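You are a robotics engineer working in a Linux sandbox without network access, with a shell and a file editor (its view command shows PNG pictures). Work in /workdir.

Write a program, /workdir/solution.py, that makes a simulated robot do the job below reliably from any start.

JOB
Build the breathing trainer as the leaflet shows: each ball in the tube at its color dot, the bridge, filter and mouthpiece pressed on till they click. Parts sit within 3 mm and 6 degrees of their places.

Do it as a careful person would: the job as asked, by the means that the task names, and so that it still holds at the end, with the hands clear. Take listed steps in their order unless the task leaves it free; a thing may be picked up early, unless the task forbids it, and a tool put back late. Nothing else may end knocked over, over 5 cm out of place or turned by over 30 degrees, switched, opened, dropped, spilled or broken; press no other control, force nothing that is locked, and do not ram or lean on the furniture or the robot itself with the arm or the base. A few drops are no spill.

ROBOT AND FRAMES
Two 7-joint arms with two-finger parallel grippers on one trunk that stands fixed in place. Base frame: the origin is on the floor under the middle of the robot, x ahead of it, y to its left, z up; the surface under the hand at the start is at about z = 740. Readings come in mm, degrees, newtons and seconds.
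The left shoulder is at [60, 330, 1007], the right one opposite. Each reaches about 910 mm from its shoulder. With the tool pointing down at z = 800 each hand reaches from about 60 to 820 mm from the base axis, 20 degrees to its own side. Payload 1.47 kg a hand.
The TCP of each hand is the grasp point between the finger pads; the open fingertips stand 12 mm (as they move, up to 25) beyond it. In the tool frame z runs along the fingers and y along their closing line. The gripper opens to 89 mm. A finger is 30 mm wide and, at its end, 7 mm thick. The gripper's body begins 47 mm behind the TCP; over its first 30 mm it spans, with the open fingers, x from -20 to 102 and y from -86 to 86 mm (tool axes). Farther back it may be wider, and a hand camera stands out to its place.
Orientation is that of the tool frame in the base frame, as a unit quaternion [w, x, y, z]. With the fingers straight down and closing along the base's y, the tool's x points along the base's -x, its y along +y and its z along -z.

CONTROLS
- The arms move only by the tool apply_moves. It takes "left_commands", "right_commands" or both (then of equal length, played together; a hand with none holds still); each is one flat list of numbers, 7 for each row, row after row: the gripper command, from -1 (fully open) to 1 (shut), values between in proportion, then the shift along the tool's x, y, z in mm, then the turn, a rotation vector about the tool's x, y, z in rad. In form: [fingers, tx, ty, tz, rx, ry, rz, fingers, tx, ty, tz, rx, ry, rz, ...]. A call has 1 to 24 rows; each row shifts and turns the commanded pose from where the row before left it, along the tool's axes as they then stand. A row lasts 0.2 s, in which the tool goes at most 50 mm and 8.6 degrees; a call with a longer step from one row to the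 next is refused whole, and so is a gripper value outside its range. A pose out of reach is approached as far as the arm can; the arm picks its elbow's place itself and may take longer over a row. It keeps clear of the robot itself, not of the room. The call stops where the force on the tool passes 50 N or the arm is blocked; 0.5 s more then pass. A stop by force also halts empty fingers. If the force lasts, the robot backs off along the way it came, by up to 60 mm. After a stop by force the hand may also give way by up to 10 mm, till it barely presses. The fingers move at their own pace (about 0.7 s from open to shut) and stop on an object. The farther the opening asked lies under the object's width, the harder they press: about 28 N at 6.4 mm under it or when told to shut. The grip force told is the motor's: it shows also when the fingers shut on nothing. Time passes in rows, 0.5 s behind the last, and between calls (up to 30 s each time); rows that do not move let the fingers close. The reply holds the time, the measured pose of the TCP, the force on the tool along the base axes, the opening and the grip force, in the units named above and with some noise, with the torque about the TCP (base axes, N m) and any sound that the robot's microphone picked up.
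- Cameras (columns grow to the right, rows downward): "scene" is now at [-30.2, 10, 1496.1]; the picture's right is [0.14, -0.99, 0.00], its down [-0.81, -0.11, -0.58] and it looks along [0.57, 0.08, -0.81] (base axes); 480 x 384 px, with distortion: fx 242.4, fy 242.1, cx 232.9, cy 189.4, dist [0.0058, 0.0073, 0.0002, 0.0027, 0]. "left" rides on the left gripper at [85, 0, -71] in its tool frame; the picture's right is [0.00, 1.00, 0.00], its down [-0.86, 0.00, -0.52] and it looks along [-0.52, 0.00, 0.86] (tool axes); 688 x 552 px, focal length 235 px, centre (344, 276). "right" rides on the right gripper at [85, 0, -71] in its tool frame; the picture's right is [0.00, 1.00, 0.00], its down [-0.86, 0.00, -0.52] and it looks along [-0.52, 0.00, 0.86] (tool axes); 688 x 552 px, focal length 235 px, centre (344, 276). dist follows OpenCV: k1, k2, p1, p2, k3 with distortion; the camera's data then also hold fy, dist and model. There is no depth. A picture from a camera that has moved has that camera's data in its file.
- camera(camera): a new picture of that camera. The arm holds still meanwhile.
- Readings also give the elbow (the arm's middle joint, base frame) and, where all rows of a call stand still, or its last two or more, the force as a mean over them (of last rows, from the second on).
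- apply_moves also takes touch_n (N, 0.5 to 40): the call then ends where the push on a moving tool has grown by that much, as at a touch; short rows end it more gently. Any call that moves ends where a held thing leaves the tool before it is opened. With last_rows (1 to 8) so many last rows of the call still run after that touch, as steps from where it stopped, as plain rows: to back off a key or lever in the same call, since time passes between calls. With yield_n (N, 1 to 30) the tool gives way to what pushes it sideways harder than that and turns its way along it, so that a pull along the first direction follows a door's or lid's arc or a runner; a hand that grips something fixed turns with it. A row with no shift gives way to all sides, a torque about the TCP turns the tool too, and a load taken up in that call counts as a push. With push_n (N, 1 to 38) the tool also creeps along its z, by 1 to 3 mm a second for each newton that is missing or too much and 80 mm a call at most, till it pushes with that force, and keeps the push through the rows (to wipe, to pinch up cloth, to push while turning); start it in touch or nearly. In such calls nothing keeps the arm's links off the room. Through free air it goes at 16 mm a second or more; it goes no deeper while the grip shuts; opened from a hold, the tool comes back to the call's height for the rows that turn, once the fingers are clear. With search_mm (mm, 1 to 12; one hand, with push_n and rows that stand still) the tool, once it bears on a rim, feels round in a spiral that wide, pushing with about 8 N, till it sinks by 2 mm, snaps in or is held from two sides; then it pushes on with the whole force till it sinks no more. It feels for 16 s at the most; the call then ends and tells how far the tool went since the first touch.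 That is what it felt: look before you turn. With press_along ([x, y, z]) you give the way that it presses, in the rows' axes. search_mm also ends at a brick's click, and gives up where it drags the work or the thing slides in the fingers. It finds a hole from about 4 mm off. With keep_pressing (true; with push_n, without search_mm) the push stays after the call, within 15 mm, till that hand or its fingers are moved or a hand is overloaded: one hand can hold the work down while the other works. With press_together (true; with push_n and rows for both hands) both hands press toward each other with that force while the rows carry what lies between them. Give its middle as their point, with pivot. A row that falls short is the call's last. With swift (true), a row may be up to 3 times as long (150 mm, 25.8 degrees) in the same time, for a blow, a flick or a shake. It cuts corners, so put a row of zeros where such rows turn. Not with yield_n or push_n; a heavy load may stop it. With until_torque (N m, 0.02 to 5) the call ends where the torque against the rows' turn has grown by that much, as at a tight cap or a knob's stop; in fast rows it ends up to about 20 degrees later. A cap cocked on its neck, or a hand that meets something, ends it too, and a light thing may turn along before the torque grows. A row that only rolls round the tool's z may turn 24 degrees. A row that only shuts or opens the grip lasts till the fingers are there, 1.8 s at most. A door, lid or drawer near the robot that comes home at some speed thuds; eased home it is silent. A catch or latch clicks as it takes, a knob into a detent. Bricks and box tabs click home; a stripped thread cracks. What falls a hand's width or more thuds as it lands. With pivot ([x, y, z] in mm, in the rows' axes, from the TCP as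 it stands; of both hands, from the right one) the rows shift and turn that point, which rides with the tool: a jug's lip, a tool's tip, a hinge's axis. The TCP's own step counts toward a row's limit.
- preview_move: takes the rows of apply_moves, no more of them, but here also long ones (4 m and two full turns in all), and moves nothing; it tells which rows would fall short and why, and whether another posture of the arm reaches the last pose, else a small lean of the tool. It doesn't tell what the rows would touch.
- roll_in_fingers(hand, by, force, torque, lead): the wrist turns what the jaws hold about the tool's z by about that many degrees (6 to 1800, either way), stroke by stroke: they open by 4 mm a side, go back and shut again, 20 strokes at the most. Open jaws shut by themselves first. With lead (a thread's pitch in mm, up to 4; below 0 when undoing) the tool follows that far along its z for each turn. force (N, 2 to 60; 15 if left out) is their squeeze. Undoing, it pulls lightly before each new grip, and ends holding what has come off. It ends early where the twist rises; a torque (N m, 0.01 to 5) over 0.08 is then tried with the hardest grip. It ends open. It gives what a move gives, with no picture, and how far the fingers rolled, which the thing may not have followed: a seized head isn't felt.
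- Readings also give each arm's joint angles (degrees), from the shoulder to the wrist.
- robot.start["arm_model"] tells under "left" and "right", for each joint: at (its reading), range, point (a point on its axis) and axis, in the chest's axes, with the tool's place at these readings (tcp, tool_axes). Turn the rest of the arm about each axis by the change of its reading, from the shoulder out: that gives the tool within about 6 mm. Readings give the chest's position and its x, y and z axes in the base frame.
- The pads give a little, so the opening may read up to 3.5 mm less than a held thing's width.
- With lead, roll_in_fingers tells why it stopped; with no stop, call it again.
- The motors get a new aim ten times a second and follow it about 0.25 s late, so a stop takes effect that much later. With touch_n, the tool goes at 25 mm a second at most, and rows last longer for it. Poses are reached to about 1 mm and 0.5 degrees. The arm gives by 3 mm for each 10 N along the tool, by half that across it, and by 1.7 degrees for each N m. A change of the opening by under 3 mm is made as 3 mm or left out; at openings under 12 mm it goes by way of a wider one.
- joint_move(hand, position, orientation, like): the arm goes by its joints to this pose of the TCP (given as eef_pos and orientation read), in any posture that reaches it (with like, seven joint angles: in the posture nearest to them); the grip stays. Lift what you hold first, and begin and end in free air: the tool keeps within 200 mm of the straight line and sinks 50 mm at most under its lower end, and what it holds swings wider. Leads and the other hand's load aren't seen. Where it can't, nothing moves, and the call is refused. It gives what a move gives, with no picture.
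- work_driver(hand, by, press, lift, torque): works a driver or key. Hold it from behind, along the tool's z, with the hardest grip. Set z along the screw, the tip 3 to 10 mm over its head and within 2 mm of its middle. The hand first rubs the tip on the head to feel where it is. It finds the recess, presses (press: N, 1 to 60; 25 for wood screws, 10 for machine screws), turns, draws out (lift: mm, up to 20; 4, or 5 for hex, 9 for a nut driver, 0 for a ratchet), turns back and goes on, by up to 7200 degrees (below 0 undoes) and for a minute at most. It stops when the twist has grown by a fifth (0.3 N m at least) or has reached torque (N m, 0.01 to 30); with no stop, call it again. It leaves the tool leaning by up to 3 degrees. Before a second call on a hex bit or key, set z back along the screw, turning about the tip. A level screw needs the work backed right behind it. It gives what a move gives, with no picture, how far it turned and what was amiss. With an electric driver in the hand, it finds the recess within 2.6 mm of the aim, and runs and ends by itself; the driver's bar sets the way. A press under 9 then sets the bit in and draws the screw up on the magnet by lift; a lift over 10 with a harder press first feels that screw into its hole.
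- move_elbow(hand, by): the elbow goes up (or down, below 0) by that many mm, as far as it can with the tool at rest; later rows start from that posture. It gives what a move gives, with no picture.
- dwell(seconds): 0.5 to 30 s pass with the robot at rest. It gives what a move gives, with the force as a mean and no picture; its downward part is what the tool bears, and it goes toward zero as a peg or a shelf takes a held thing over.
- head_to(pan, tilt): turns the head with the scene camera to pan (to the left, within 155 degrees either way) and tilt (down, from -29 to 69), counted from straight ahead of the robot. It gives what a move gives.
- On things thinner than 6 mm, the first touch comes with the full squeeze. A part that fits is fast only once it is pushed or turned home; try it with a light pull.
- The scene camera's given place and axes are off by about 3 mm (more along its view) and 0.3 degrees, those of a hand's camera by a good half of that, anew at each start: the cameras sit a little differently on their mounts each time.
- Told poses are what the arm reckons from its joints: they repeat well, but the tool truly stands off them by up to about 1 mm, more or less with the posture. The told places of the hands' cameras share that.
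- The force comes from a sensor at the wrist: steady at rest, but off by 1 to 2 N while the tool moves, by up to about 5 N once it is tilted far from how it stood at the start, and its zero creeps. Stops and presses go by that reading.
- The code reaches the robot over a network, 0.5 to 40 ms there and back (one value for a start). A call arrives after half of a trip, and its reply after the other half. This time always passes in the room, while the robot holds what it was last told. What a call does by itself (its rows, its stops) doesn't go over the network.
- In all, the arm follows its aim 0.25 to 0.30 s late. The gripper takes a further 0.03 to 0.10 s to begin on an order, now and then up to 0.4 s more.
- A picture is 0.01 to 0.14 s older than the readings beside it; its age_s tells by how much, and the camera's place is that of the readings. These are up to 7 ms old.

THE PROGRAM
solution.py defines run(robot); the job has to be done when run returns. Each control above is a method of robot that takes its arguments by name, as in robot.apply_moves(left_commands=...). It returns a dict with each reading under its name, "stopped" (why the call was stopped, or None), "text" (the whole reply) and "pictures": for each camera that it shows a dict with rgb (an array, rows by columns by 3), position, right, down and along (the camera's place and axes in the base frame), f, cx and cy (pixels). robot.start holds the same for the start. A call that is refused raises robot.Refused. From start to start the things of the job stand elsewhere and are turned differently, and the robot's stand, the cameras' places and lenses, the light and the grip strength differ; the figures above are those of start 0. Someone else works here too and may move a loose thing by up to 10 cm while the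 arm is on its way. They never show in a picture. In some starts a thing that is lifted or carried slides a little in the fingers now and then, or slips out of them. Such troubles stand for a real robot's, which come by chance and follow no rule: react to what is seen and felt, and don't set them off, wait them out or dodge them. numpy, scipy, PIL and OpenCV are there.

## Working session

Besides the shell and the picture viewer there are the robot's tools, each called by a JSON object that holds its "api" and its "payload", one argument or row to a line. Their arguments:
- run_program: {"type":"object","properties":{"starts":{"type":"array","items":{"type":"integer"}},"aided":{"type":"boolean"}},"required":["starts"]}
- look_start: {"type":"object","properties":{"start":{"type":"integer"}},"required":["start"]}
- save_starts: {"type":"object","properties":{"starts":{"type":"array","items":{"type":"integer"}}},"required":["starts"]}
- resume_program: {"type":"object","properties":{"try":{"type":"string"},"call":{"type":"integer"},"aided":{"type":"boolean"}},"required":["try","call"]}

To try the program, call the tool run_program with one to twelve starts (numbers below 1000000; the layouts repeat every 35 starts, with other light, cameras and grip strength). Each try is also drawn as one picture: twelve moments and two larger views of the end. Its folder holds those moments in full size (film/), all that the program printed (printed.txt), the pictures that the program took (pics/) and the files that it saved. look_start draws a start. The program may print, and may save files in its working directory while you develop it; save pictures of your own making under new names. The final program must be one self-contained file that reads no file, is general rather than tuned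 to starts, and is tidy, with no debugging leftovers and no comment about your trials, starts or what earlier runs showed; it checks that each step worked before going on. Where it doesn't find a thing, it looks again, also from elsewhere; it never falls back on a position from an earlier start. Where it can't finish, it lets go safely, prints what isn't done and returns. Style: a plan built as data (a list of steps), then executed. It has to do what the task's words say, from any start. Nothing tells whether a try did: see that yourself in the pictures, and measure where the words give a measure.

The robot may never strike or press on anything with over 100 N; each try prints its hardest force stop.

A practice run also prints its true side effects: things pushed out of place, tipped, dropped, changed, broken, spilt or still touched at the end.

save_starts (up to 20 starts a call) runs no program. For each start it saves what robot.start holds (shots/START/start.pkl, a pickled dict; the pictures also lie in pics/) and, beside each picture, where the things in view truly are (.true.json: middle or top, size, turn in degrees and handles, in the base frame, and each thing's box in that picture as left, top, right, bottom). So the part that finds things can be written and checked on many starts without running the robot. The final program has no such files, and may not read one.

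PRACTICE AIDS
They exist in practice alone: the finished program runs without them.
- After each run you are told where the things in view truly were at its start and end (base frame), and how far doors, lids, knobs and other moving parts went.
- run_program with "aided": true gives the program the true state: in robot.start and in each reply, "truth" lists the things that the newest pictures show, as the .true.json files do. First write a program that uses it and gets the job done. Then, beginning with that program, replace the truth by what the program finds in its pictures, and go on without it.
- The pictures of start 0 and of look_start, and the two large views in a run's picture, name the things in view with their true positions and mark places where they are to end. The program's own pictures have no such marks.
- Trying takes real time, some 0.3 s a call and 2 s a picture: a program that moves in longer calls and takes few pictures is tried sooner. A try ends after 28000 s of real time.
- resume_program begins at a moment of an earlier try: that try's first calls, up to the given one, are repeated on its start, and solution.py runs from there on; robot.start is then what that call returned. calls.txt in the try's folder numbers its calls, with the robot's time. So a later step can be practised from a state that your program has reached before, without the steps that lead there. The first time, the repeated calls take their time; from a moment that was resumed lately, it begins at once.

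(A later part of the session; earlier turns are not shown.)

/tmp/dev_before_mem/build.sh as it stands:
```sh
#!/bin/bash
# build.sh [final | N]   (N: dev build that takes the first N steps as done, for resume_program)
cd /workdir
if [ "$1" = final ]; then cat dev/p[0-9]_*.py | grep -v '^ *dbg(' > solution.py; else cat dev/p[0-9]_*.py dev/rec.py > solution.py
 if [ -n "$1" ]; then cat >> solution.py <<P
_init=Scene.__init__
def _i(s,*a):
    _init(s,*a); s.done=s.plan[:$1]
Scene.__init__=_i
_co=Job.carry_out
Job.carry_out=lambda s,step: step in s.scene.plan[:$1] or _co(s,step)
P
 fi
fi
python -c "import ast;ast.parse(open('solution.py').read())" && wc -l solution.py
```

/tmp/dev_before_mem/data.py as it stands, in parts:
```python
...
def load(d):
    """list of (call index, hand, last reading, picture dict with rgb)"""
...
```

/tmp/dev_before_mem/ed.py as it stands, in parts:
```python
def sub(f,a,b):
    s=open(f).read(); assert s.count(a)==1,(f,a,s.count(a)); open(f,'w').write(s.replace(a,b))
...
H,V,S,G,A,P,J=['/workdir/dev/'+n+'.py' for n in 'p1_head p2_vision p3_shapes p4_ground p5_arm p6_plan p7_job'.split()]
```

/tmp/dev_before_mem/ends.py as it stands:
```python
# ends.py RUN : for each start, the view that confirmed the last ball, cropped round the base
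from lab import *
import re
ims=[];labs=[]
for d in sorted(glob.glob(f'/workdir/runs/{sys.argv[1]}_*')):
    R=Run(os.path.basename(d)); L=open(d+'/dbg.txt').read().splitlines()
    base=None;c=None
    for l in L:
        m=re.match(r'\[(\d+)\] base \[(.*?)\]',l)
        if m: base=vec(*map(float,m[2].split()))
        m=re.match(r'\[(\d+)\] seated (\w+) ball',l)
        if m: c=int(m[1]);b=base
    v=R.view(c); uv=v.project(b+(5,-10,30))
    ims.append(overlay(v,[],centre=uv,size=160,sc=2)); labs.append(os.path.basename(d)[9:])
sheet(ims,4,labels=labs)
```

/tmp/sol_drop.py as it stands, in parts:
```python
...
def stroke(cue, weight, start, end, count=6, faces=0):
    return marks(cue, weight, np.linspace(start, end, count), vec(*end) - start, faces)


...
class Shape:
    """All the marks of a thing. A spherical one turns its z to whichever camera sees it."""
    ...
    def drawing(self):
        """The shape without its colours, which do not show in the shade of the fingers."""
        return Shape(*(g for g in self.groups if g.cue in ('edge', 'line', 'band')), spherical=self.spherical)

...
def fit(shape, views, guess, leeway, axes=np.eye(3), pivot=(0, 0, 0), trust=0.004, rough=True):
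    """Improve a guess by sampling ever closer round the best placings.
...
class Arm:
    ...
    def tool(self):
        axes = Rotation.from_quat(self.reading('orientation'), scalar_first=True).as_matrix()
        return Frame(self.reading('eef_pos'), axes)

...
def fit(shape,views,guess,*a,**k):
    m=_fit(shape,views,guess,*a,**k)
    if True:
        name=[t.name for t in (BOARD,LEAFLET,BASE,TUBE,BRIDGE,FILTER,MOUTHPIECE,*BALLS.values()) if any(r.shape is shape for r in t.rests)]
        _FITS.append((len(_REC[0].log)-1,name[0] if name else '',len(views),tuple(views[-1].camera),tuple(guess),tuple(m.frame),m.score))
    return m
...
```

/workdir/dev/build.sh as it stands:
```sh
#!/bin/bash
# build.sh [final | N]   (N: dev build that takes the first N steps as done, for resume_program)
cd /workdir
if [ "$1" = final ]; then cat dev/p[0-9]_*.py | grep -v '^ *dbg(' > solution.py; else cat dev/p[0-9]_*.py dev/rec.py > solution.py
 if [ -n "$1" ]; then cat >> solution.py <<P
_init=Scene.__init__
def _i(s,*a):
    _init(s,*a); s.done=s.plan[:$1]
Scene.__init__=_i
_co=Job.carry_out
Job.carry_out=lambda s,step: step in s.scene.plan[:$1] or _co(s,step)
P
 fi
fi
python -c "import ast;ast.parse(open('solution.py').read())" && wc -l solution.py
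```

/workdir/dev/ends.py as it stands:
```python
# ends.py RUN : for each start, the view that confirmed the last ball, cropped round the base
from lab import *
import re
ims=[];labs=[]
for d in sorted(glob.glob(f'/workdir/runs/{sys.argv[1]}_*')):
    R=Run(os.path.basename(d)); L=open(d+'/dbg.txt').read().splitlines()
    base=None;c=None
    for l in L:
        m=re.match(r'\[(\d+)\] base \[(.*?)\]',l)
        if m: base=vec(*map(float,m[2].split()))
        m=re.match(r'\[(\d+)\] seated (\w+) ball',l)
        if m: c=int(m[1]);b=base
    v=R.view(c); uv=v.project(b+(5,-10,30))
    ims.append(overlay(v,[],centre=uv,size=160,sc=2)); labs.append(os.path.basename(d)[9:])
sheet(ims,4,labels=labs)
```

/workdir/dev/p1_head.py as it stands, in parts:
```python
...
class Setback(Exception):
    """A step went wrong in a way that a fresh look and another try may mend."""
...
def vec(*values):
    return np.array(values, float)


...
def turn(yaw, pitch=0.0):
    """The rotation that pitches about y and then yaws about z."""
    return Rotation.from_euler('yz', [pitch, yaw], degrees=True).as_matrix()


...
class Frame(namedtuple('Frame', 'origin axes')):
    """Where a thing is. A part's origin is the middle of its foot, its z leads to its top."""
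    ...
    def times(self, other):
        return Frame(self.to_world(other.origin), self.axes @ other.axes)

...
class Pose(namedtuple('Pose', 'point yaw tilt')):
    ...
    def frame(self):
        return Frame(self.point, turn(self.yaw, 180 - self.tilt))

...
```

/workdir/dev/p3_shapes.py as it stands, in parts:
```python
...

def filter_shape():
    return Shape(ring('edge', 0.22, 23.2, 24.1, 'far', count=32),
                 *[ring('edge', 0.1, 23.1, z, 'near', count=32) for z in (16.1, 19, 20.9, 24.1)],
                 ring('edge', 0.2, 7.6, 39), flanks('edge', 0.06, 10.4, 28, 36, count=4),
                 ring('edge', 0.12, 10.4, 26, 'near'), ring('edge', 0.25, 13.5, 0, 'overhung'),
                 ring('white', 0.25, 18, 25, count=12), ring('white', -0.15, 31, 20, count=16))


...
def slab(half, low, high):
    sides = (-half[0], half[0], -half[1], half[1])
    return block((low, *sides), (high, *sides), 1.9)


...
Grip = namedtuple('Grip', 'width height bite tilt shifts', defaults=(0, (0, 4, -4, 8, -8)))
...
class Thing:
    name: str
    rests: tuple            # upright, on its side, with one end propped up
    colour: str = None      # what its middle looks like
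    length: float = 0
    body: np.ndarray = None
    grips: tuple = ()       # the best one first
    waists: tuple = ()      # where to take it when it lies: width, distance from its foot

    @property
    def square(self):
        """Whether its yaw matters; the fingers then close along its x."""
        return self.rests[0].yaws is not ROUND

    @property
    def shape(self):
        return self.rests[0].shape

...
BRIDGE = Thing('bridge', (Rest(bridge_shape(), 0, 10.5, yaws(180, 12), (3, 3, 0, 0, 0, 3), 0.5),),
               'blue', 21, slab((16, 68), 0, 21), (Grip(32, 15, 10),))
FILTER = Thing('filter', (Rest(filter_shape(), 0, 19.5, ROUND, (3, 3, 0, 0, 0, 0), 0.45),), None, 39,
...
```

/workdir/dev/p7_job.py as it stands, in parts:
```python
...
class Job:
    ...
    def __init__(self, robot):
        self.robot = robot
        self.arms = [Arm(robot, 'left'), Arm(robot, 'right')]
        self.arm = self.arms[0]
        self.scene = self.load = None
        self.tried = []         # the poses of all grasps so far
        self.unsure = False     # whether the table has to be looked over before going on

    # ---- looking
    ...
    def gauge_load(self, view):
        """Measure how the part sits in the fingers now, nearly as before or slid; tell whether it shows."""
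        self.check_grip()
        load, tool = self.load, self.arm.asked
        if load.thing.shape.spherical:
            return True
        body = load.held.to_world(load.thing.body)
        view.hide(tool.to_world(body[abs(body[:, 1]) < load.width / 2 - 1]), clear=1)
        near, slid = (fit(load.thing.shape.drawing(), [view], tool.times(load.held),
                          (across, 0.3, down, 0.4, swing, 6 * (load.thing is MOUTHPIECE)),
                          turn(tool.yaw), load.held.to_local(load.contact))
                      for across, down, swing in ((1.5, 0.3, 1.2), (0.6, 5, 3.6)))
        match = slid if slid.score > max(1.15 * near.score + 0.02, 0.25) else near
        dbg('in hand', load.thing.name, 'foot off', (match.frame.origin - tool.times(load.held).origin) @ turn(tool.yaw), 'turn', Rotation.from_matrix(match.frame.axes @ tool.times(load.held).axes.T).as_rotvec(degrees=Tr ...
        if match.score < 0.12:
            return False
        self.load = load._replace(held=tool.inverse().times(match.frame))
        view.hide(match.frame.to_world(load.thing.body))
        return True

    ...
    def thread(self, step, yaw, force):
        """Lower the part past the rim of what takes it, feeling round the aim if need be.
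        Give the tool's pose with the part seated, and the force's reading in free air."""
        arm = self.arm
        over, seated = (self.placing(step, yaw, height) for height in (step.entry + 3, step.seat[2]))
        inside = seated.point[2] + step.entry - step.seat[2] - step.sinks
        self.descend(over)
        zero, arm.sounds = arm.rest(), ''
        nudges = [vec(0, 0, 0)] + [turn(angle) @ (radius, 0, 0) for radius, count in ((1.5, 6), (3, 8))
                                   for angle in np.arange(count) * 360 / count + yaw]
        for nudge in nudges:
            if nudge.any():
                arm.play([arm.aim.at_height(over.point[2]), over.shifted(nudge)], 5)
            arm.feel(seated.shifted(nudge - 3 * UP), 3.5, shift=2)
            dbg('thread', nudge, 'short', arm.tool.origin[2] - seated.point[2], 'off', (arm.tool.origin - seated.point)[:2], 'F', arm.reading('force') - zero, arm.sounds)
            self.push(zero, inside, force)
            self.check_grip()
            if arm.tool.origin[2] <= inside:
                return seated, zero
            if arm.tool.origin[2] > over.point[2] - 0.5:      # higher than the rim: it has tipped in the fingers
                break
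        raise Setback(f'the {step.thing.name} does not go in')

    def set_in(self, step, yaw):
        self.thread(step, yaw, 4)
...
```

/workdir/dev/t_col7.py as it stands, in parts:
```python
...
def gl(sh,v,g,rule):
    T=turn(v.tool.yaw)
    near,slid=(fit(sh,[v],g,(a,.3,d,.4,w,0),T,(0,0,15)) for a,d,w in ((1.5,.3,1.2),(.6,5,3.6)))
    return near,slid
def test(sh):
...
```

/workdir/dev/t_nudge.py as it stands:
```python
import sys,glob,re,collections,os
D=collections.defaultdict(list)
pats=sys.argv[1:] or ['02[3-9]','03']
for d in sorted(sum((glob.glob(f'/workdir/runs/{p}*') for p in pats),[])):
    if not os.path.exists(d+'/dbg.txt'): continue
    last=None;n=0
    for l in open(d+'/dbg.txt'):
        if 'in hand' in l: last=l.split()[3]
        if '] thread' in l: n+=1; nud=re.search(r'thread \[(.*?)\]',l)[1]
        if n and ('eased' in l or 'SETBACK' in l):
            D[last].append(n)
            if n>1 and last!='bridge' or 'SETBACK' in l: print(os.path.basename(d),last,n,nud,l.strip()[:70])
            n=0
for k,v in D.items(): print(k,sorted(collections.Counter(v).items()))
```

```bash
cd /workdir/dev && cat ed.py && python - <<'E'
from ed import *
sub(S,'''def filter_shape():''','''def held_bridge_shape():
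    """The bridge as the camera of the hand that holds it sees it, from over one of its ends."""
    groups = []
    for end in (1, -1):
        for cue, weight, y, z, face in (('edge', 0.15, 66.1, 21.1, -1), ('edge', 0.15, 68.4, 11.5, 1),
                                        ('blue', 0.2, 67, 11.5, 1), ('blue', -0.2, 69.6, 11.5, 1)):
            groups.append(stroke(cue, weight, (-11, end * y, z), (11, end * y, z), 8, (0, end * face, 0)))
        for cue, weight, x in (('edge', 0.4, 15.9), ('blue', 0.1, 14.9), ('blue', -0.1, 16.9)):
            groups.append(stroke(cue, weight, (end * x, -60, 18.3), (end * x, 60, 18.3), 16))
    return Shape(*groups)


def filter_shape():''')
sub(S,'''    waists: tuple = ()      # where to take it when it lies: width, distance from its foot
''','''    waists: tuple = ()      # where to take it when it lies: width, distance from its foot
    held: Shape = None      # its looks in the fingers, if its drawing does not do for them
''')
sub(S,"""'blue', 21, slab((16, 68), 0, 21), (Grip(32, 15, 10),))""","""'blue', 21, slab((16, 68), 0, 21), (Grip(32, 15, 10),), held=held_bridge_shape())""")
sub(J,'''        near, slid = (fit(load.thing.shape.drawing(), [view], tool.times(load.held),''','''        near, slid = (fit(load.thing.held or load.thing.shape.drawing(), [view], tool.times(load.held),''')
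sub(J,'''        match = slid if slid.score > max(1.15 * near.score + 0.02, 0.25) else near
''','''        sunk = slid.frame.origin[2] < near.frame.origin[2] - 2
        match = slid if slid.score > max((1 if sunk else 1.15) * near.score + 0.02, 0.25) else near
''')
sub(J,'''        nudges = [vec(0, 0, 0)] + [turn(angle) @ (radius, 0, 0) for radius, count in ((1.5, 6), (3, 8))
                                   for angle in np.arange(count) * 360 / count + yaw]
        for nudge in nudges:
''','''        radii = (1.5, 3) if step in self.missed else (1.5,)
        nudges = [turn(yaw + angle) @ (radius, 0, 0) for radius in radii for angle in (0, 180, 120, 300, 60, 240)]
        for nudge in [np.zeros(3), *nudges]:
''')
sub(J,'''                break
        raise Setback(f'the {step.thing.name} does not go in')
''','''                break
        self.missed.append(step)
        raise Setback(f'the {step.thing.name} does not go in')
''')
sub(J,'''        self.tried = []         # the poses of all grasps so far
''','''        self.tried = []         # the poses of all grasps so far
        self.missed = []        # the steps whose parts did not go in
''')
E
cd /workdir; cat > dev/t_col8.py <<'E'
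from t_col7 import *
test(BRIDGE.held)
s,v=S[-1],V[-1]; g=Frame(*s[9][0][0]); a,b=gl(BRIDGE.held,v,g,0); print(a.score,b.score,b.frame.origin-g.origin)
for s,v in zip(S,V):
    g=Frame(*s[9][0][0]); a,b=gl(BRIDGE.held,v,g,0)
    if b.frame.origin[2]<a.frame.origin[2]-2: print(s[0],a.score,b.score,b.frame.origin-g.origin)
E
dev/py dev/t_col8.py
```

```text
def sub(f,a,b):
    s=open(f).read(); assert s.count(a)==1,(f,a,s.count(a)); open(f,'w').write(s.replace(a,b))
def between(f,a,b,new):
    s=open(f).read(); i=s.index(a); j=s.index(b,i); open(f,'w').write(s[:i]+new+s[j:])
H,V,S,G,A,P,J=['/workdir/dev/'+n+'.py' for n in 'p1_head p2_vision p3_shapes p4_ground p5_arm p6_plan p7_job'.split()]
need -0.18 0.35 n 25 mean [ 0.14 -0.04  0.65 -0.01] sd [0.21 0.38 0.03 0.04] max diff [0.02 0.02 0.06]
   3 old rule 0.08 diff pct [0.02 0.04 0.05] x err [0.12 0.36] z err [0.23 0.71]
   5 old rule 0.67 diff pct [0.08 0.1  0.11] x err [0.11 0.36] z err [0.24 0.72]
   8 old rule 1.0 diff pct [0.16 0.2  0.23] x err [0.15 0.38] z err [0.29 0.75]
0.49789753556251526 0.5943084359169006 [ 0.12 -0.25 -3.41]
033_start363 0.49789753556251526 0.5943084359169006 [ 0.12 -0.25 -3.41]
```

```bash
cd /workdir && dev/build.sh && cat dev/sum.sh
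```

```text
1765 solution.py
#!/bin/bash
# sum.sh RUN : short summary of each start's dbg
for d in /workdir/runs/$1*; do echo "== $(basename $d)"; grep -E "SETBACK|Traceback|Error|wall|snap$" $d/dbg.txt | cut -c1-150; echo "threads: $(grep -c thread $d/dbg.txt) surveys: $(grep -c '] survey' $d/dbg.txt)"; done
```

{"api": "run_program", "payload": {
  "starts": [396,405,408,413,414,391,398,387]
}}

```text
start 396: the program ran to its end; ended at 703 s after 509 calls; force stops 0; side effects: none; picture: runs/034_start396/film.png
truly, at the start (base frame, mm): air tube middle [550.0, 170.0, 801.0], turned -90.0 degrees; float ball middle [497.0, -254.0, 751.0], turned -107.0 degrees; air tube middle [507.0, 219.0, 801.0], turned 163.0 degrees; float ball middle [341.0, 214.0, 751.0], turned 140.0 degrees; air tube middle [459.0, 151.0, 801.0], turned -12.0 degrees; float ball middle [443.0, -98.0, 760.0], turned -40.0 degrees; top bridge middle [405.0, 40.0, 759.0], turned -90.0 degrees; air filter middle [491.0, -158.0, 768.0], turned 151.0 degrees; hose mouthpiece middle [671.0, -193.0, 753.0], turned -14.0 degrees; trainer base middle [508.0, 20.0, 809.0], turned -90.0 degrees; trainer kit board middle [490.0, 20.0, 750.0], turned -90.0 degrees; day cup middle [560.0, -374.0, 755.0], turned -90.0 degrees; day cup middle [630.0, -353.0, 755.0], turned -90.0 degrees
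truly, at the end (base frame, mm): air tube middle [529.0, -31.0, 817.0], turned 88.0 degrees; air tube middle [529.0, 3.0, 817.0], turned 177.0 degrees; air tube middle [529.0, 37.0, 817.0], turned 15.0 degrees; float ball middle [528.0, -32.0, 776.0], turned -100.0 degrees; top bridge middle [530.0, 20.0, 873.0], turned -90.0 degrees; air filter middle [486.0, 72.0, 785.0], turned -165.0 degrees; hose mouthpiece middle [487.0, 72.0, 833.0], turned -92.0 degrees; day cup middle [560.0, -374.0, 755.0], turned -90.0 degrees; day cup middle [560.0, -447.0, 755.0], turned -90.0 degrees; day cup middle [560.0, -520.0, 755.0], turned -90.0 degrees; day cup middle [630.0, -353.0, 755.0], turned -90.0 degrees; day cup middle [630.0, -425.0, 755.0], turned -90.0 degrees; day cup middle [630.0, -497.0, 755.0], turned -90.0 degrees
tube at the yellow dot: the left arm stopped in row 5 (left hand): the held thing left the tool; the commanded pose is now the measured one
tube at the green dot: the left arm stopped in row 6 (left hand): the held thing left the tool; the commanded pose is now the measured one
tube at the green dot: the left arm stopped in row 5 (left hand): the held thing left the tool; the commanded pose is now the measured one

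start 405: the program ran to its end; ended at 467 s after 365 calls; force stops 0; side effects: none; picture: runs/034_start405/film.png
truly, at the start (base frame, mm): air tube middle [484.0, -30.0, 801.0], turned -146.0 degrees; float ball middle [325.0, -310.0, 760.0], turned 60.0 degrees; air tube middle [384.0, 115.0, 801.0], turned -117.0 degrees; float ball middle [271.0, 90.0, 760.0], turned 35.0 degrees; air tube middle [358.0, 45.0, 801.0], turned -143.0 degrees; float ball middle [285.0, -253.0, 760.0], turned -133.0 degrees; top bridge middle [305.0, -60.0, 759.0], turned -90.0 degrees; air filter middle [398.0, -282.0, 768.0], turned -78.0 degrees; hose mouthpiece middle [548.0, -352.0, 753.0], turned -66.0 degrees; trainer base middle [408.0, -80.0, 809.0], turned -90.0 degrees; trainer kit board middle [390.0, -80.0, 750.0], turned -90.0 degrees; breathing trainer leaflet middle [766.0, -2.0, 873.0], turned -108.0 degrees; day cup middle [460.0, -474.0, 755.0], turned -90.0 degrees; day cup middle [530.0, -453.0, 755.0], turned -90.0 degrees
truly, at the end (base frame, mm): air tube middle [430.0, -64.0, 817.0], turned -72.0 degrees; air tube middle [430.0, -132.0, 817.0], turned -83.0 degrees; float ball middle [431.0, -97.0, 776.0], turned -10.0 degrees; air tube middle [430.0, -98.0, 817.0], turned -111.0 degrees; float ball middle [431.0, -131.0, 776.0], turned -73.0 degrees; top bridge middle [430.0, -81.0, 873.0], turned -89.0 degrees; air filter middle [386.0, -30.0, 785.0], turned -65.0 degrees; hose mouthpiece middle [385.0, -30.0, 834.0], turned 91.0 degrees; day cup middle [460.0, -474.0, 755.0], turned -90.0 degrees; day cup middle [530.0, -453.0, 755.0], turned -90.0 degrees; day cup middle [460.0, -547.0, 755.0], turned -90.0 degrees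; day cup middle [530.0, -525.0, 755.0], turned -90.0 degrees; timer battery middle [610.0, -467.0, 769.0], turned -90.0 degrees; trainer base middle [410.0, -81.0, 809.0], turned -90.0 degrees; day cup middle [460.0, -620.0, 755.0], turned -90.0 degrees; timer battery middle [610.0, -513.0, 769.0], turned -90.0 degrees

start 408: the program ran to its end; ended at 500 s after 383 calls; force stops 0; side effects: none; picture: runs/034_start408/film.png
truly, at the start (base frame, mm): air tube middle [486.0, 136.0, 801.0], turned 106.0 degrees; float ball middle [262.0, -253.0, 751.0], turned 163.0 degrees; air tube middle [420.0, 240.0, 801.0], turned -90.0 degrees; float ball middle [291.0, 202.0, 760.0], turned -47.0 degrees; air tube middle [375.0, 170.0, 801.0], turned -90.0 degrees; float ball middle [314.0, -89.0, 760.0], turned 72.0 degrees; top bridge middle [303.0, 66.0, 759.0], turned 72.0 degrees; air filter middle [405.0, -120.0, 768.0], turned -90.0 degrees; hose mouthpiece middle [521.0, -167.0, 761.0], turned -85.0 degrees; trainer base middle [408.0, 20.0, 809.0], turned -90.0 degrees; trainer kit board middle [390.0, 20.0, 750.0], turned -90.0 degrees; breathing trainer leaflet middle [733.0, -63.0, 873.0], turned -105.0 degrees; day cup middle [530.0, -353.0, 755.0], turned -90.0 degrees; day cup middle [460.0, -374.0, 755.0], turned -90.0 degrees; timer battery middle [610.0, -367.0, 769.0], turned -90.0 degrees; day cup middle [530.0, -425.0, 755.0], turned -90.0 degrees
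truly, at the end (base frame, mm): air tube middle [431.0, 37.0, 817.0], turned 134.0 degrees; air tube middle [431.0, -31.0, 817.0], turned -95.0 degrees; air tube middle [431.0, 3.0, 817.0], turned -76.0 degrees; top bridge middle [431.0, 20.0, 873.0], turned 90.0 degrees; air filter middle [387.0, 71.0, 785.0], turned -89.0 degrees; hose mouthpiece middle [387.0, 72.0, 833.0], turned -88.0 degrees; day cup middle [460.0, -374.0, 755.0], turned -90.0 degrees; day cup middle [460.0, -447.0, 755.0], turned -90.0 degrees; day cup middle [530.0, -353.0, 755.0], turned -90.0 degrees; day cup middle [530.0, -425.0, 755.0], turned -90.0 degrees; day cup middle [460.0, -520.0, 755.0], turned -90.0 degrees; day cup middle [530.0, -497.0, 755.0], turned -90.0 degrees; timer battery middle [610.0, -367.0, 769.0], turned -90.0 degrees; timer battery middle [610.0, -413.0, 769.0], turned -90.0 degrees; battery block middle [610.0, -390.0, 749.0], turned -90.0 degrees; day cup middle [603.0, -500.0, 755.0], turned -90.0 degrees

start 413: the program ran to its end; ended at 443 s after 341 calls; force stops 0; side effects: none; picture: runs/034_start413/film.png
truly, at the start (base frame, mm): air tube middle [510.0, 26.0, 801.0], turned -2.0 degrees; float ball middle [343.0, -304.0, 760.0], turned 88.0 degrees; air tube middle [420.0, 140.0, 801.0], turned -90.0 degrees; float ball middle [294.0, 114.0, 760.0], turned -1.0 degrees; air tube middle [369.0, 46.0, 801.0], turned -173.0 degrees; float ball middle [265.0, -233.0, 760.0], turned 14.0 degrees; top bridge middle [287.0, -60.0, 759.0], turned -61.0 degrees; air filter middle [406.0, -251.0, 768.0], turned 15.0 degrees; hose mouthpiece middle [452.0, -323.0, 762.0], turned -44.0 degrees; trainer base middle [408.0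, -80.0, 809.0], turned -90.0 degrees; trainer kit board middle [390.0, -80.0, 750.0], turned -90.0 degrees; day cup middle [460.0, -474.0, 755.0], turned -90.0 degrees; day cup middle [530.0, -453.0, 755.0], turned -90.0 degrees; breathing trainer leaflet middle [735.0, -81.0, 873.0], turned -98.0 degrees; timer battery middle [610.0, -467.0, 769.0], turned -90.0 degrees; day cup middle [460.0, -547.0, 755.0], turned -90.0 degrees
truly, at the end (base frame, mm): air tube middle [430.0, -98.0, 817.0], turned 27.0 degrees; air tube middle [430.0, -132.0, 817.0], turned -76.0 degrees; float ball middle [429.0, -98.0, 776.0], turned -17.0 degrees; air tube middle [430.0, -64.0, 817.0], turned -143.0 degrees; float ball middle [430.0, -131.0, 776.0], turned 73.0 degrees; top bridge middle [430.0, -81.0, 873.0], turned -91.0 degrees; air filter middle [386.0, -29.0, 785.0], turned 45.0 degrees; hose mouthpiece middle [387.0, -29.0, 834.0], turned 89.0 degrees; day cup middle [460.0, -474.0, 755.0], turned -90.0 degrees; day cup middle [530.0, -453.0, 755.0], turned -90.0 degrees; day cup middle [460.0, -547.0, 755.0], turned -90.0 degrees; day cup middle [530.0, -525.0, 755.0], turned -90.0 degrees; timer battery middle [610.0, -467.0, 769.0], turned -90.0 degrees; trainer base middle [410.0, -80.0, 809.0], turned -90.0 degrees; day cup middle [460.0, -620.0, 755.0], turned -90.0 degrees; timer battery middle [610.0, -513.0, 769.0], turned -90.0 degrees

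start 414: the program ran to its end; ended at 492 s after 374 calls; force stops 0; side effects: none; picture: runs/034_start414/film.png
truly, at the start (base frame, mm): air tube middle [670.0, 129.0, 801.0], turned 104.0 degrees; float ball middle [513.0, -221.0, 760.0], turned 82.0 degrees; air tube middle [620.0, 240.0, 801.0], turned -90.0 degrees; float ball middle [528.0, 258.0, 760.0], turned 143.0 degrees; air tube middle [575.0, 170.0, 801.0], turned -90.0 degrees; float ball middle [490.0, -148.0, 760.0], turned 56.0 degrees; top bridge middle [505.0, 40.0, 759.0], turned -90.0 degrees; air filter middle [605.0, -120.0, 768.0], turned -90.0 degrees; hose mouthpiece middle [689.0, -265.0, 753.0], turned -83.0 degrees; trainer base middle [608.0, 20.0, 809.0], turned -90.0 degrees; trainer kit board middle [590.0, 20.0, 750.0], turned -90.0 degrees
truly, at the end (base frame, mm): air tube middle [629.0, 37.0, 817.0], turned 135.0 degrees; air tube middle [630.0, -31.0, 817.0], turned -90.0 degrees; air tube middle [629.0, 3.0, 817.0], turned -75.0 degrees; top bridge middle [629.0, 20.0, 873.0], turned -89.0 degrees; air filter middle [585.0, 71.0, 785.0], turned -165.0 degrees; hose mouthpiece middle [585.0, 71.0, 834.0], turned -90.0 degrees; day cup middle [660.0, -374.0, 755.0], turned -90.0 degrees; day cup middle [660.0, -447.0, 755.0], turned -90.0 degrees

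start 391: the program ran to its end; ended at 456 s after 336 calls; force stops 0; side effects: none; picture: runs/034_start391/film.png
truly, at the start (base frame, mm): air tube middle [518.0, 192.0, 801.0], turned 93.0 degrees; float ball middle [241.0, -141.0, 751.0], turned -10.0 degrees; air tube middle [420.0, 240.0, 801.0], turned -90.0 degrees; float ball middle [348.0, 223.0, 760.0], turned -176.0 degrees; air tube middle [375.0, 170.0, 801.0], turned -90.0 degrees; float ball middle [350.0, -120.0, 760.0], turned -94.0 degrees; top bridge middle [283.0, 103.0, 759.0], turned 52.0 degrees; air filter middle [405.0, -120.0, 768.0], turned -90.0 degrees; hose mouthpiece middle [466.0, -234.0, 761.0], turned 164.0 degrees; trainer base middle [408.0, 20.0, 809.0], turned -90.0 degrees; trainer kit board middle [390.0, 20.0, 750.0], turned -90.0 degrees; breathing trainer leaflet middle [734.0, 149.0, 873.0], turned -75.0 degrees; day cup middle [460.0, -374.0, 755.0], turned -90.0 degrees; day cup middle [530.0, -353.0, 755.0], turned -90.0 degrees
truly, at the end (base frame, mm): air tube middle [429.0, 3.0, 817.0], turned 108.0 degrees; air tube middle [429.0, -31.0, 817.0], turned -91.0 degrees; air tube middle [429.0, 36.0, 818.0], turned -61.0 degrees; top bridge middle [429.0, 20.0, 873.0], turned 90.0 degrees; air filter middle [386.0, 71.0, 785.0], turned 164.0 degrees; hose mouthpiece middle [386.0, 72.0, 834.0], turned -91.0 degrees; day cup middle [460.0, -374.0, 755.0], turned -90.0 degrees; day cup middle [460.0, -447.0, 755.0], turned -90.0 degrees; day cup middle [530.0, -353.0, 755.0], turned -90.0 degrees; day cup middle [530.0, -425.0, 755.0], turned -90.0 degrees; day cup middle [460.0, -520.0, 755.0], turned -90.0 degrees; day cup middle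 [530.0, -497.0, 755.0], turned -90.0 degrees; timer battery middle [610.0, -367.0, 769.0], turned -90.0 degrees; timer battery middle [610.0, -413.0, 769.0], turned -90.0 degrees; battery block middle [610.0, -390.0, 749.0], turned -90.0 degrees; day cup middle [603.0, -500.0, 755.0], turned -90.0 degrees

start 398: the program ran to its end; ended at 467 s after 348 calls; force stops 0; side effects: none; picture: runs/034_start398/film.png
truly, at the start (base frame, mm): air tube middle [587.0, 203.0, 801.0], turned 141.0 degrees; float ball middle [341.0, -86.0, 751.0], turned 29.0 degrees; air tube middle [520.0, 290.0, 801.0], turned -90.0 degrees; float ball middle [473.0, 299.0, 760.0], turned 14.0 degrees; air tube middle [500.0, 244.0, 801.0], turned 16.0 degrees; float ball middle [357.0, 30.0, 760.0], turned -35.0 degrees; top bridge middle [414.0, 157.0, 759.0], turned -73.0 degrees; air filter middle [505.0, -70.0, 768.0], turned -90.0 degrees; hose mouthpiece middle [561.0, -92.0, 762.0], turned -166.0 degrees; trainer base middle [508.0, 70.0, 809.0], turned -90.0 degrees; trainer kit board middle [490.0, 70.0, 750.0], turned -90.0 degrees
truly, at the end (base frame, mm): air tube middle [529.0, 87.0, 817.0], turned 156.0 degrees; air tube middle [528.0, 20.0, 817.0], turned -89.0 degrees; air tube middle [529.0, 53.0, 817.0], turned 17.0 degrees; top bridge middle [529.0, 70.0, 873.0], turned -90.0 degrees; air filter middle [485.0, 121.0, 785.0], turned 166.0 degrees; hose mouthpiece middle [485.0, 123.0, 834.0], turned 92.0 degrees; day cup middle [560.0, -324.0, 755.0], turned -90.0 degrees; day cup middle [560.0, -397.0, 755.0], turned -90.0 degrees; day cup middle [560.0, -470.0, 755.0], turned -90.0 degrees; day cup middle [630.0, -375.0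, 755.0], turned -90.0 degrees; day cup middle [630.0, -303.0, 755.0], turned -90.0 degrees; day cup middle [630.0, -447.0, 755.0], turned -90.0 degrees; trainer base middle [509.0, 70.0, 809.0], turned -90.0 degrees; trainer kit board middle [490.0, 70.0, 750.0], turned -90.0 degrees

start 387: the program ran to its end; ended at 465 s after 355 calls; force stops 0; side effects: none; picture: runs/034_start387/film.png
truly, at the start (base frame, mm): air tube middle [534.0, 66.0, 801.0], turned -135.0 degrees; float ball middle [337.0, -203.0, 760.0], turned 123.0 degrees; air tube middle [470.0, 190.0, 801.0], turned -90.0 degrees; float ball middle [326.0, 166.0, 760.0], turned -104.0 degrees; air tube middle [430.0, 83.0, 801.0], turned 88.0 degrees; float ball middle [291.0, -112.0, 751.0], turned 63.0 degrees; top bridge middle [351.0, 36.0, 759.0], turned -100.0 degrees; air filter middle [410.0, -160.0, 768.0], turned -166.0 degrees; hose mouthpiece middle [533.0, -205.0, 762.0], turned 110.0 degrees; trainer base middle [458.0, -30.0, 809.0], turned -90.0 degrees; trainer kit board middle [440.0, -30.0, 750.0], turned -90.0 degrees; day cup middle [510.0, -424.0, 755.0], turned -90.0 degrees; day cup middle [580.0, -403.0, 755.0], turned -90.0 degrees; breathing trainer leaflet middle [778.0, 75.0, 873.0], turned -97.0 degrees; timer battery middle [660.0, -417.0, 769.0], turned -90.0 degrees; day cup middle [510.0, -497.0, 755.0], turned -90.0 degrees
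truly, at the end (base frame, mm): air tube middle [480.0, -47.0, 817.0], turned -121.0 degrees; float ball middle [482.0, -13.0, 776.0], turned 122.0 degrees; air tube middle [480.0, -81.0, 817.0], turned -75.0 degrees; float ball middle [480.0, -46.0, 776.0], turned 90.0 degrees; air tube middle [481.0, -13.0, 818.0], turned 117.0 degrees; float ball middle [480.0, -80.0, 776.0], turned 62.0 degrees; top bridge middle [480.0, -30.0, 873.0], turned -90.0 degrees; air filter middle [437.0, 21.0, 785.0], turned -167.0 degrees; hose mouthpiece middle [437.0, 23.0, 833.0], turned -91.0 degrees; day cup middle [510.0, -424.0, 755.0], turned -90.0 degrees; day cup middle [510.0, -497.0, 755.0], turned -90.0 degrees; day cup middle [580.0, -403.0, 755.0], turned -90.0 degrees; day cup middle [580.0, -475.0, 755.0], turned -90.0 degrees; day cup middle [510.0, -570.0, 755.0], turned -90.0 degrees; day cup middle [580.0, -547.0, 755.0], turned -90.0 degrees; timer battery middle [660.0, -417.0, 769.0], turned -90.0 degrees
```

```bash
cd /workdir; python dev/t_nudge.py 034; dev/py dev/t_need.py 034; grep -h "in hand bridge\|SLID" runs/034*/dbg.txt; dev/py dev/ends.py 034
```

```text
034_start408 tube 2 0.  1.5 0.  [116] eased [ 0.  -0.1  0. ]
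tube [(1, 23), (2, 1)]
bridge [(1, 8)]
filter [(1, 8)]
mouthpiece [(1, 8)]
tube left 24 n needx needy handxyz swing score short tilt [ 1.04 -0.07  0.01 -0.13 -0.03  0.02  0.03  0.32  3.39 -0.12] sd [0.2  0.4  0.3  0.13 0.17 0.1  0.07 0.03 4.33 0.31]
bridge left 8 n needx needy handxyz swing score short tilt [ 1.   -0.03 -0.63 -1.37 -0.06 -0.2   0.01  0.6   1.44 -0.01] sd [0.   0.31 0.38 1.15 0.07 0.9  0.56 0.04 0.26 0.49]
filter right 8 n needx needy handxyz swing score short tilt [ 1.   -0.2   0.47 -0.28 -0.02  0.02  0.27  0.41  5.42 21.38] sd [0.   0.61 0.34 0.23 0.08 0.11 0.25 0.07 4.99 4.47]
mouthpiece right 8 n needx needy handxyz swing score short tilt [ 1.   -0.95  0.05 -0.02 -0.07  0.07 -0.02  0.39  9.66 -0.2 ] sd [0.   1.14 0.49 0.08 0.1  0.11 0.14 0.03 1.04 0.29]
[247] in hand bridge foot off [-1.03  0.04 -2.56] turn [ 0.01  0.01 -0.  ] score 0.53 0.6 w 32.0 SLID
[237] in hand bridge foot off [-0.22 -0.06  0.19] turn [-0.05  0.97  0.  ] score 0.65 0.65 w 31.8 
[405] in hand bridge foot off [ 0.02 -0.03  0.22] turn [ 0.   -0.36 -0.  ] score 0.63 0.63 w 31.8 
[239] in hand bridge foot off [-3.13 -0.11  0.19] turn [-0.03  0.23 -0.  ] score 0.62 0.5 w 31.8 
[243] in hand bridge foot off [-2.36 -0.2   0.13] turn [-0.01 -0.92 -0.  ] score 0.57 0.55 w 32.0 
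[278] in hand bridge foot off [-1.17  0.    0.18] turn [-0.03  0.09  0.  ] score 0.59 0.59 w 31.8 
[243] in hand bridge foot off [-2.76 -0.03  0.08] turn [-0.02  0.55  0.  ] score 0.62 0.5 w 32.0 
[267] in hand bridge foot off [-0.3  -0.1  -0.02] turn [-0.19 -0.45  0.  ] score 0.61 0.61 w 32.0 
```

View /tmp/m.png

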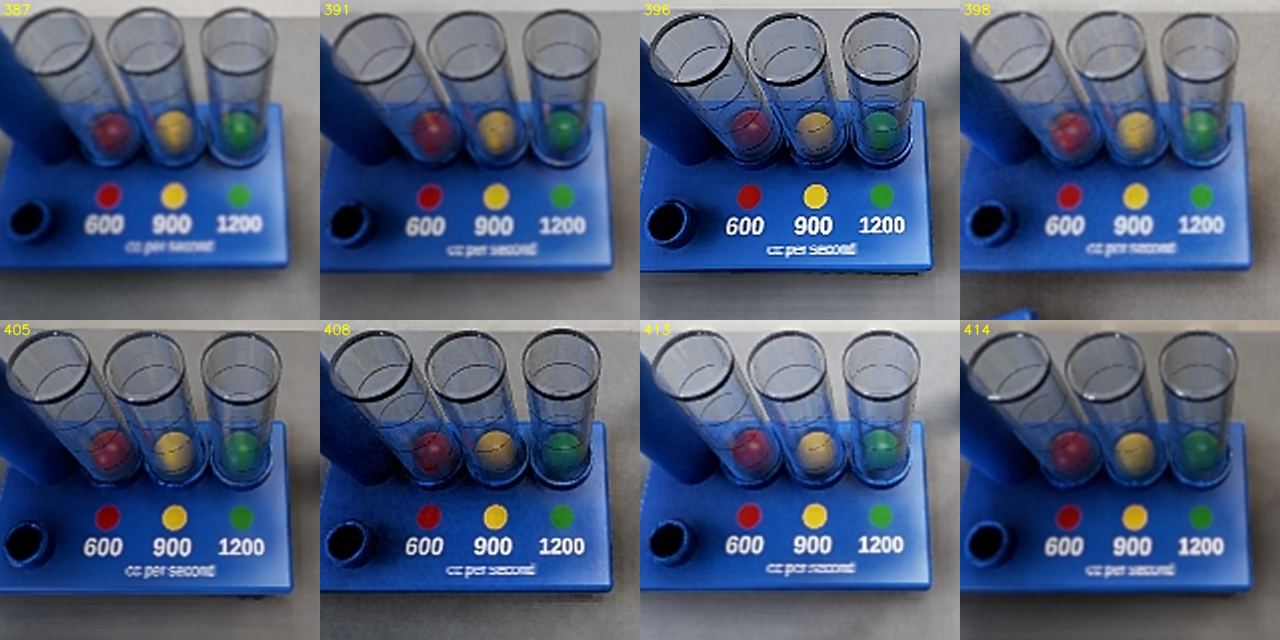

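```bash
cd /workdir && grep -v "push\|travel\|thread\|eased" runs/034_start396/dbg.txt | sed -n '18,110p' | cut -c1-210
```

```text
[32] grasp mouthpiece right cost 9.47 [ 670.98 -193.48  771.14] -106.07 -45 40 [-8.99  0.   18.9 ] refused 0
[36] closed 24.1 [ 0.42  0.68 -0.64] [0.1 0.2 0.1]
[38] spot True [ 569.78 -104.62  791.5 ] -30.0 47.57 6.2
[41] in hand mouthpiece foot off [ 0.74 -0.18 -0.21] turn [-0.23 -0.71 -8.13] score 0.31 0.31 w 24.1 
[44] down [ 0.77  0.26 -0.02] [-0.1  0.2  0.5]
[51] grasp tube left cost 0.07 [458.17 151.7  852.76] 60.0 0 44 [ 0.    0.   11.76] refused 0
[55] hover tube [458.55 150.6  801.5 ] 0.0 0.0 shift 1.16 score 0.38
[56] grasp tube left cost 0.06 [458.55 150.6  852.76] 60.0 0 44 [ 0.    0.   11.76] refused 0
[60] closed 27.4 [-0.35  0.    0.34] [ 0.  -0.2  0. ]
[61] stance [np.float64(1.4044797037690027), np.float64(2.836142111323011)]
[65] in hand tube foot off [ 0.38 -0.32  0.23] turn [-0.24 -0.09 -0.  ] score 0.36 0.37 w 27.4 
[65] base [508.07  19.46 749.  ] 0.28 0.76
[69] in hand tube foot off [-0.15 -0.21  0.13] turn [-0.13 -0.    0.  ] score 0.34 0.35 w 27.4 
[69] base [508.42  19.82 749.  ] 0.13 0.78
[81] seated tube at the red dot [-0.17  0.    0.  ] 0.0 0.27
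[82] grasp tube left cost 0.2 [549.18 170.27 852.76] 90.0 0 44 [ 0.    0.   11.76] refused 0
[86] hover tube [550.07 169.85 801.5 ] 0.0 0.0 shift 0.98 score 0.41
[87] grasp tube left cost 0.2 [550.07 169.85 852.76] 90.0 0 44 [ 0.    0.   11.76] refused 0
[91] closed 28.1 [-0.37  0.05  0.34] [-0.2 -0.4  0. ]
[92] stance [np.float64(1.4391147261357162), np.float64(2.86811245514911)]
[93] SETBACK the left arm stopped in row 5 (left hand): the held thing left the tool; the commanded pose is now the measured one
[114] base [507.73  20.78 749.  ] -0.05 0.78
[114]   found red ball [ 496.68 -253.06  751.  ] 0.0 0.81
[114]   found yellow ball [339.32 213.7  751.  ] 0.0 0.85
[114]   found green ball [442.33 -97.38 760.  ] 0.0 0.85
[114]   found bridge [405.1   40.66 759.5 ] 0.0 0.65
[114]   found filter [ 490.65 -157.69  768.5 ] 0.0 0.66
[114]   found tube [505.96 219.22 801.5 ] 0.0 0.34
[114]   found mouthpiece [ 567.5  -102.95  791.5 ] 0.0 0.51
[114]   found tube [487.01 137.22 764.46] 91.03 0.32
[114] survey [('red ball', [497.0, -253.0, 751.0], 0), ('yellow ball', [339.0, 214.0, 751.0], 0), ('green ball', [442.0, -97.0, 760.0], 0), ('bridge', [405.0, 41.0, 760.0], 0), ('filter', [491.0, -158.0, 768.0]
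[117] grasp tube left cost 0.01 [505.96 219.22 852.76] 75.0 0 44 [ 0.    0.   11.76] refused 0
[121] hover tube [506.96 218.55 801.5 ] 0.0 0.0 shift 1.2 score 0.39
[122] grasp tube left cost 0.01 [506.96 218.55 852.76] 75.0 0 44 [ 0.    0.   11.76] refused 0
[126] closed 28.1 [-0.06 -0.05 -0.36] [-0.2 -0.7 -0.1]
[127] stance [np.float64(1.436751331027991), np.float64(2.865953333833074)]
[131] in hand tube foot off [0.81 0.7  0.12] turn [ 0.44 -0.26 -0.  ] score 0.34 0.34 w 28.1 
[131] base [508.18  19.32 749.  ] 0.13 0.77
[135] in hand tube foot off [-0.04 -0.19  0.04] turn [-0.07 -0.01  0.  ] score 0.31 0.32 w 28.1 
[135] base [508.3   19.94 749.  ] 0.26 0.8
[147] seated tube at the yellow dot [-0.31 -0.28  0.  ] 0.0 0.29
[148] grasp tube left cost 5.26 [517.8  166.37 780.94] 43.44 -45 44 [-7.22  0.   16.98] refused 0
[155] hover tube [487.97 137.73 762.91] 43.48 90.23 shift 1.89 score 0.38
[156] grasp tube left cost 4.22 [518.02 166.23 780.65] 43.48 -35 44 [-5.41  0.   18.05] refused 0
[160] closed 27.4 [ 0.08  0.27 -0.05] [ 0.  -0.3 -0.4]
[162] spot True [589.36 215.68 801.5 ] 30.0 55.23 5.55
[165] in hand tube foot off [ 0.09 -0.09 -0.1 ] turn [-0.08 -0.25  0.  ] score 0.4 0.4 w 27.4 
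[168] down [-0.27 -0.32 -0.17] [ 0.6 -0.7  0.1]
[175] grasp tube left cost 0.03 [589.36 215.68 852.76] 75.0 0 44 [ 0.    0.   11.76] refused 0
[179] hover tube [589.61 215.34 801.5 ] 30.0 0.0 shift 0.42 score 0.4
[180] grasp tube left cost 0.03 [589.61 215.34 852.76] 75.0 0 44 [ 0.    0.   11.76] refused 0
[184] closed 28.1 [-0.21  0.66 -0.16] [ 0.  -0.8 -0.1]
[185] stance [np.float64(1.4712149108008636), np.float64(2.8982392036912956)]
[186] SETBACK the left arm stopped in row 6 (left hand): the held thing left the tool; the commanded pose is now the measured one
[207] base [507.96  20.78 749.  ] 0.21 0.76
[207]   found red ball [ 496.66 -253.18  751.  ] 0.0 0.8
[207]   found yellow ball [339.62 213.6  751.  ] 0.0 0.85
[207]   found green ball [442.6  -97.68 760.  ] 0.0 0.84
[207]   found bridge [405.57  40.65 759.5 ] 0.0 0.67
[207]   found filter [ 490.88 -157.97  768.5 ] 0.0 0.66
[207]   found mouthpiece [ 567.62 -103.09  791.5 ] 0.0 0.52
[207]   found tube [575.41 190.28 801.5 ] 0.0 0.41
[207] survey [('red ball', [497.0, -253.0, 751.0], 0), ('yellow ball', [340.0, 214.0, 751.0], 0), ('green ball', [443.0, -98.0, 760.0], 0), ('bridge', [406.0, 41.0, 760.0], 0), ('filter', [491.0, -158.0, 768.0]
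[210] grasp tube left cost 0.16 [575.41 190.28 852.76] 60.0 0 44 [ 0.    0.   11.76] refused 0
[214] hover tube [575.98 189.94 801.5 ] 0.0 0.0 shift 0.66 score 0.39
[215] grasp tube left cost 0.16 [575.98 189.94 852.76] 60.0 0 44 [ 0.    0.   11.76] refused 0
[219] closed 28.1 [-0.68 -0.14 -0.16] [ 0.  -0.3 -0.7]
[220] stance [np.float64(4.471052599287335), np.float64(5.8980777720174125)]
[221] SETBACK the left arm stopped in row 5 (left hand): the held thing left the tool; the commanded pose is now the measured one
[242] base [507.92  20.58 749.  ] 0.26 0.76
[242]   found red ball [ 496.57 -252.86  751.  ] 0.0 0.8
[242]   found yellow ball [339.56 213.54 751.  ] 0.0 0.86
[242]   found green ball [442.3  -97.44 760.  ] 0.0 0.84
[242]   found bridge [405.53  40.59 759.5 ] 0.0 0.66
[242]   found filter [ 490.68 -157.92  768.5 ] 0.0 0.66
[242]   found mouthpiece [ 567.55 -103.16  791.5 ] 0.0 0.51
[242]   found tube [655.32 208.98 760.88] 96.49 0.38
[242] survey [('red ball', [497.0, -253.0, 751.0], 0), ('yellow ball', [340.0, 214.0, 751.0], 0), ('green ball', [442.0, -97.0, 760.0], 0), ('bridge', [406.0, 41.0, 760.0], 0), ('filter', [491.0, -158.0, 768.0]
[245] grasp tube left cost 0.95 [647.39 206.19 779.05] 19.39 35 44 [ 5.41  0.   18.05] refused 0
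[252] hover tube [656.3  209.01 759.26] 19.15 96.34 shift 1.9 score 0.36
[253] grasp tube left cost 0.94 [617.37 195.5  781.07] 19.15 35 44 [ 5.41  0.   18.05] refused 0
[257] closed 27.4 [-0.17  0.5   0.23] [-0.2 -0.6 -0.5]
[259] spot True [589.45 235.61 801.5 ] 120.0 -48.66 7.07
[262] in hand tube foot off [-0.35  0.29  0.08] turn [ 0.19  0.19 -0.  ] score 0.26 0.26 w 27.4 
[265] down [ 0.24 -0.32  2.94] [-0.1 -0.8 -0.3]
[272] grasp tube left cost 0.05 [589.45 235.61 852.76] 75.0 0 44 [ 0.    0.   11.76] refused 0
[276] hover tube [589.14 235.34 801.5 ] -239.92 0.0 shift 0.41 score 0.39
[277] grasp tube left cost 0.05 [589.14 235.34 852.76] 75.0 0 44 [ 0.    0.   11.76] refused 0
[281] closed 28.1 [ 0.26 -1.14 -0.86] [ 0.  -0.8 -0.4]
[282] stance [np.float64(1.4723527039688507), np.float64(2.899264167014802)]
[286] in hand tube foot off [0.56 0.6  0.06] turn [ 0.38 -0.13  0.  ] score 0.31 0.32 w 28.1 
[286] base [507.92  19.27 749.  ] 0.13 0.74
[289] in hand tube foot off [-0.34  0.17  0.11] turn [ 0.14  0.11 -0.  ] score 0.34 0.35 w 28.1 
```

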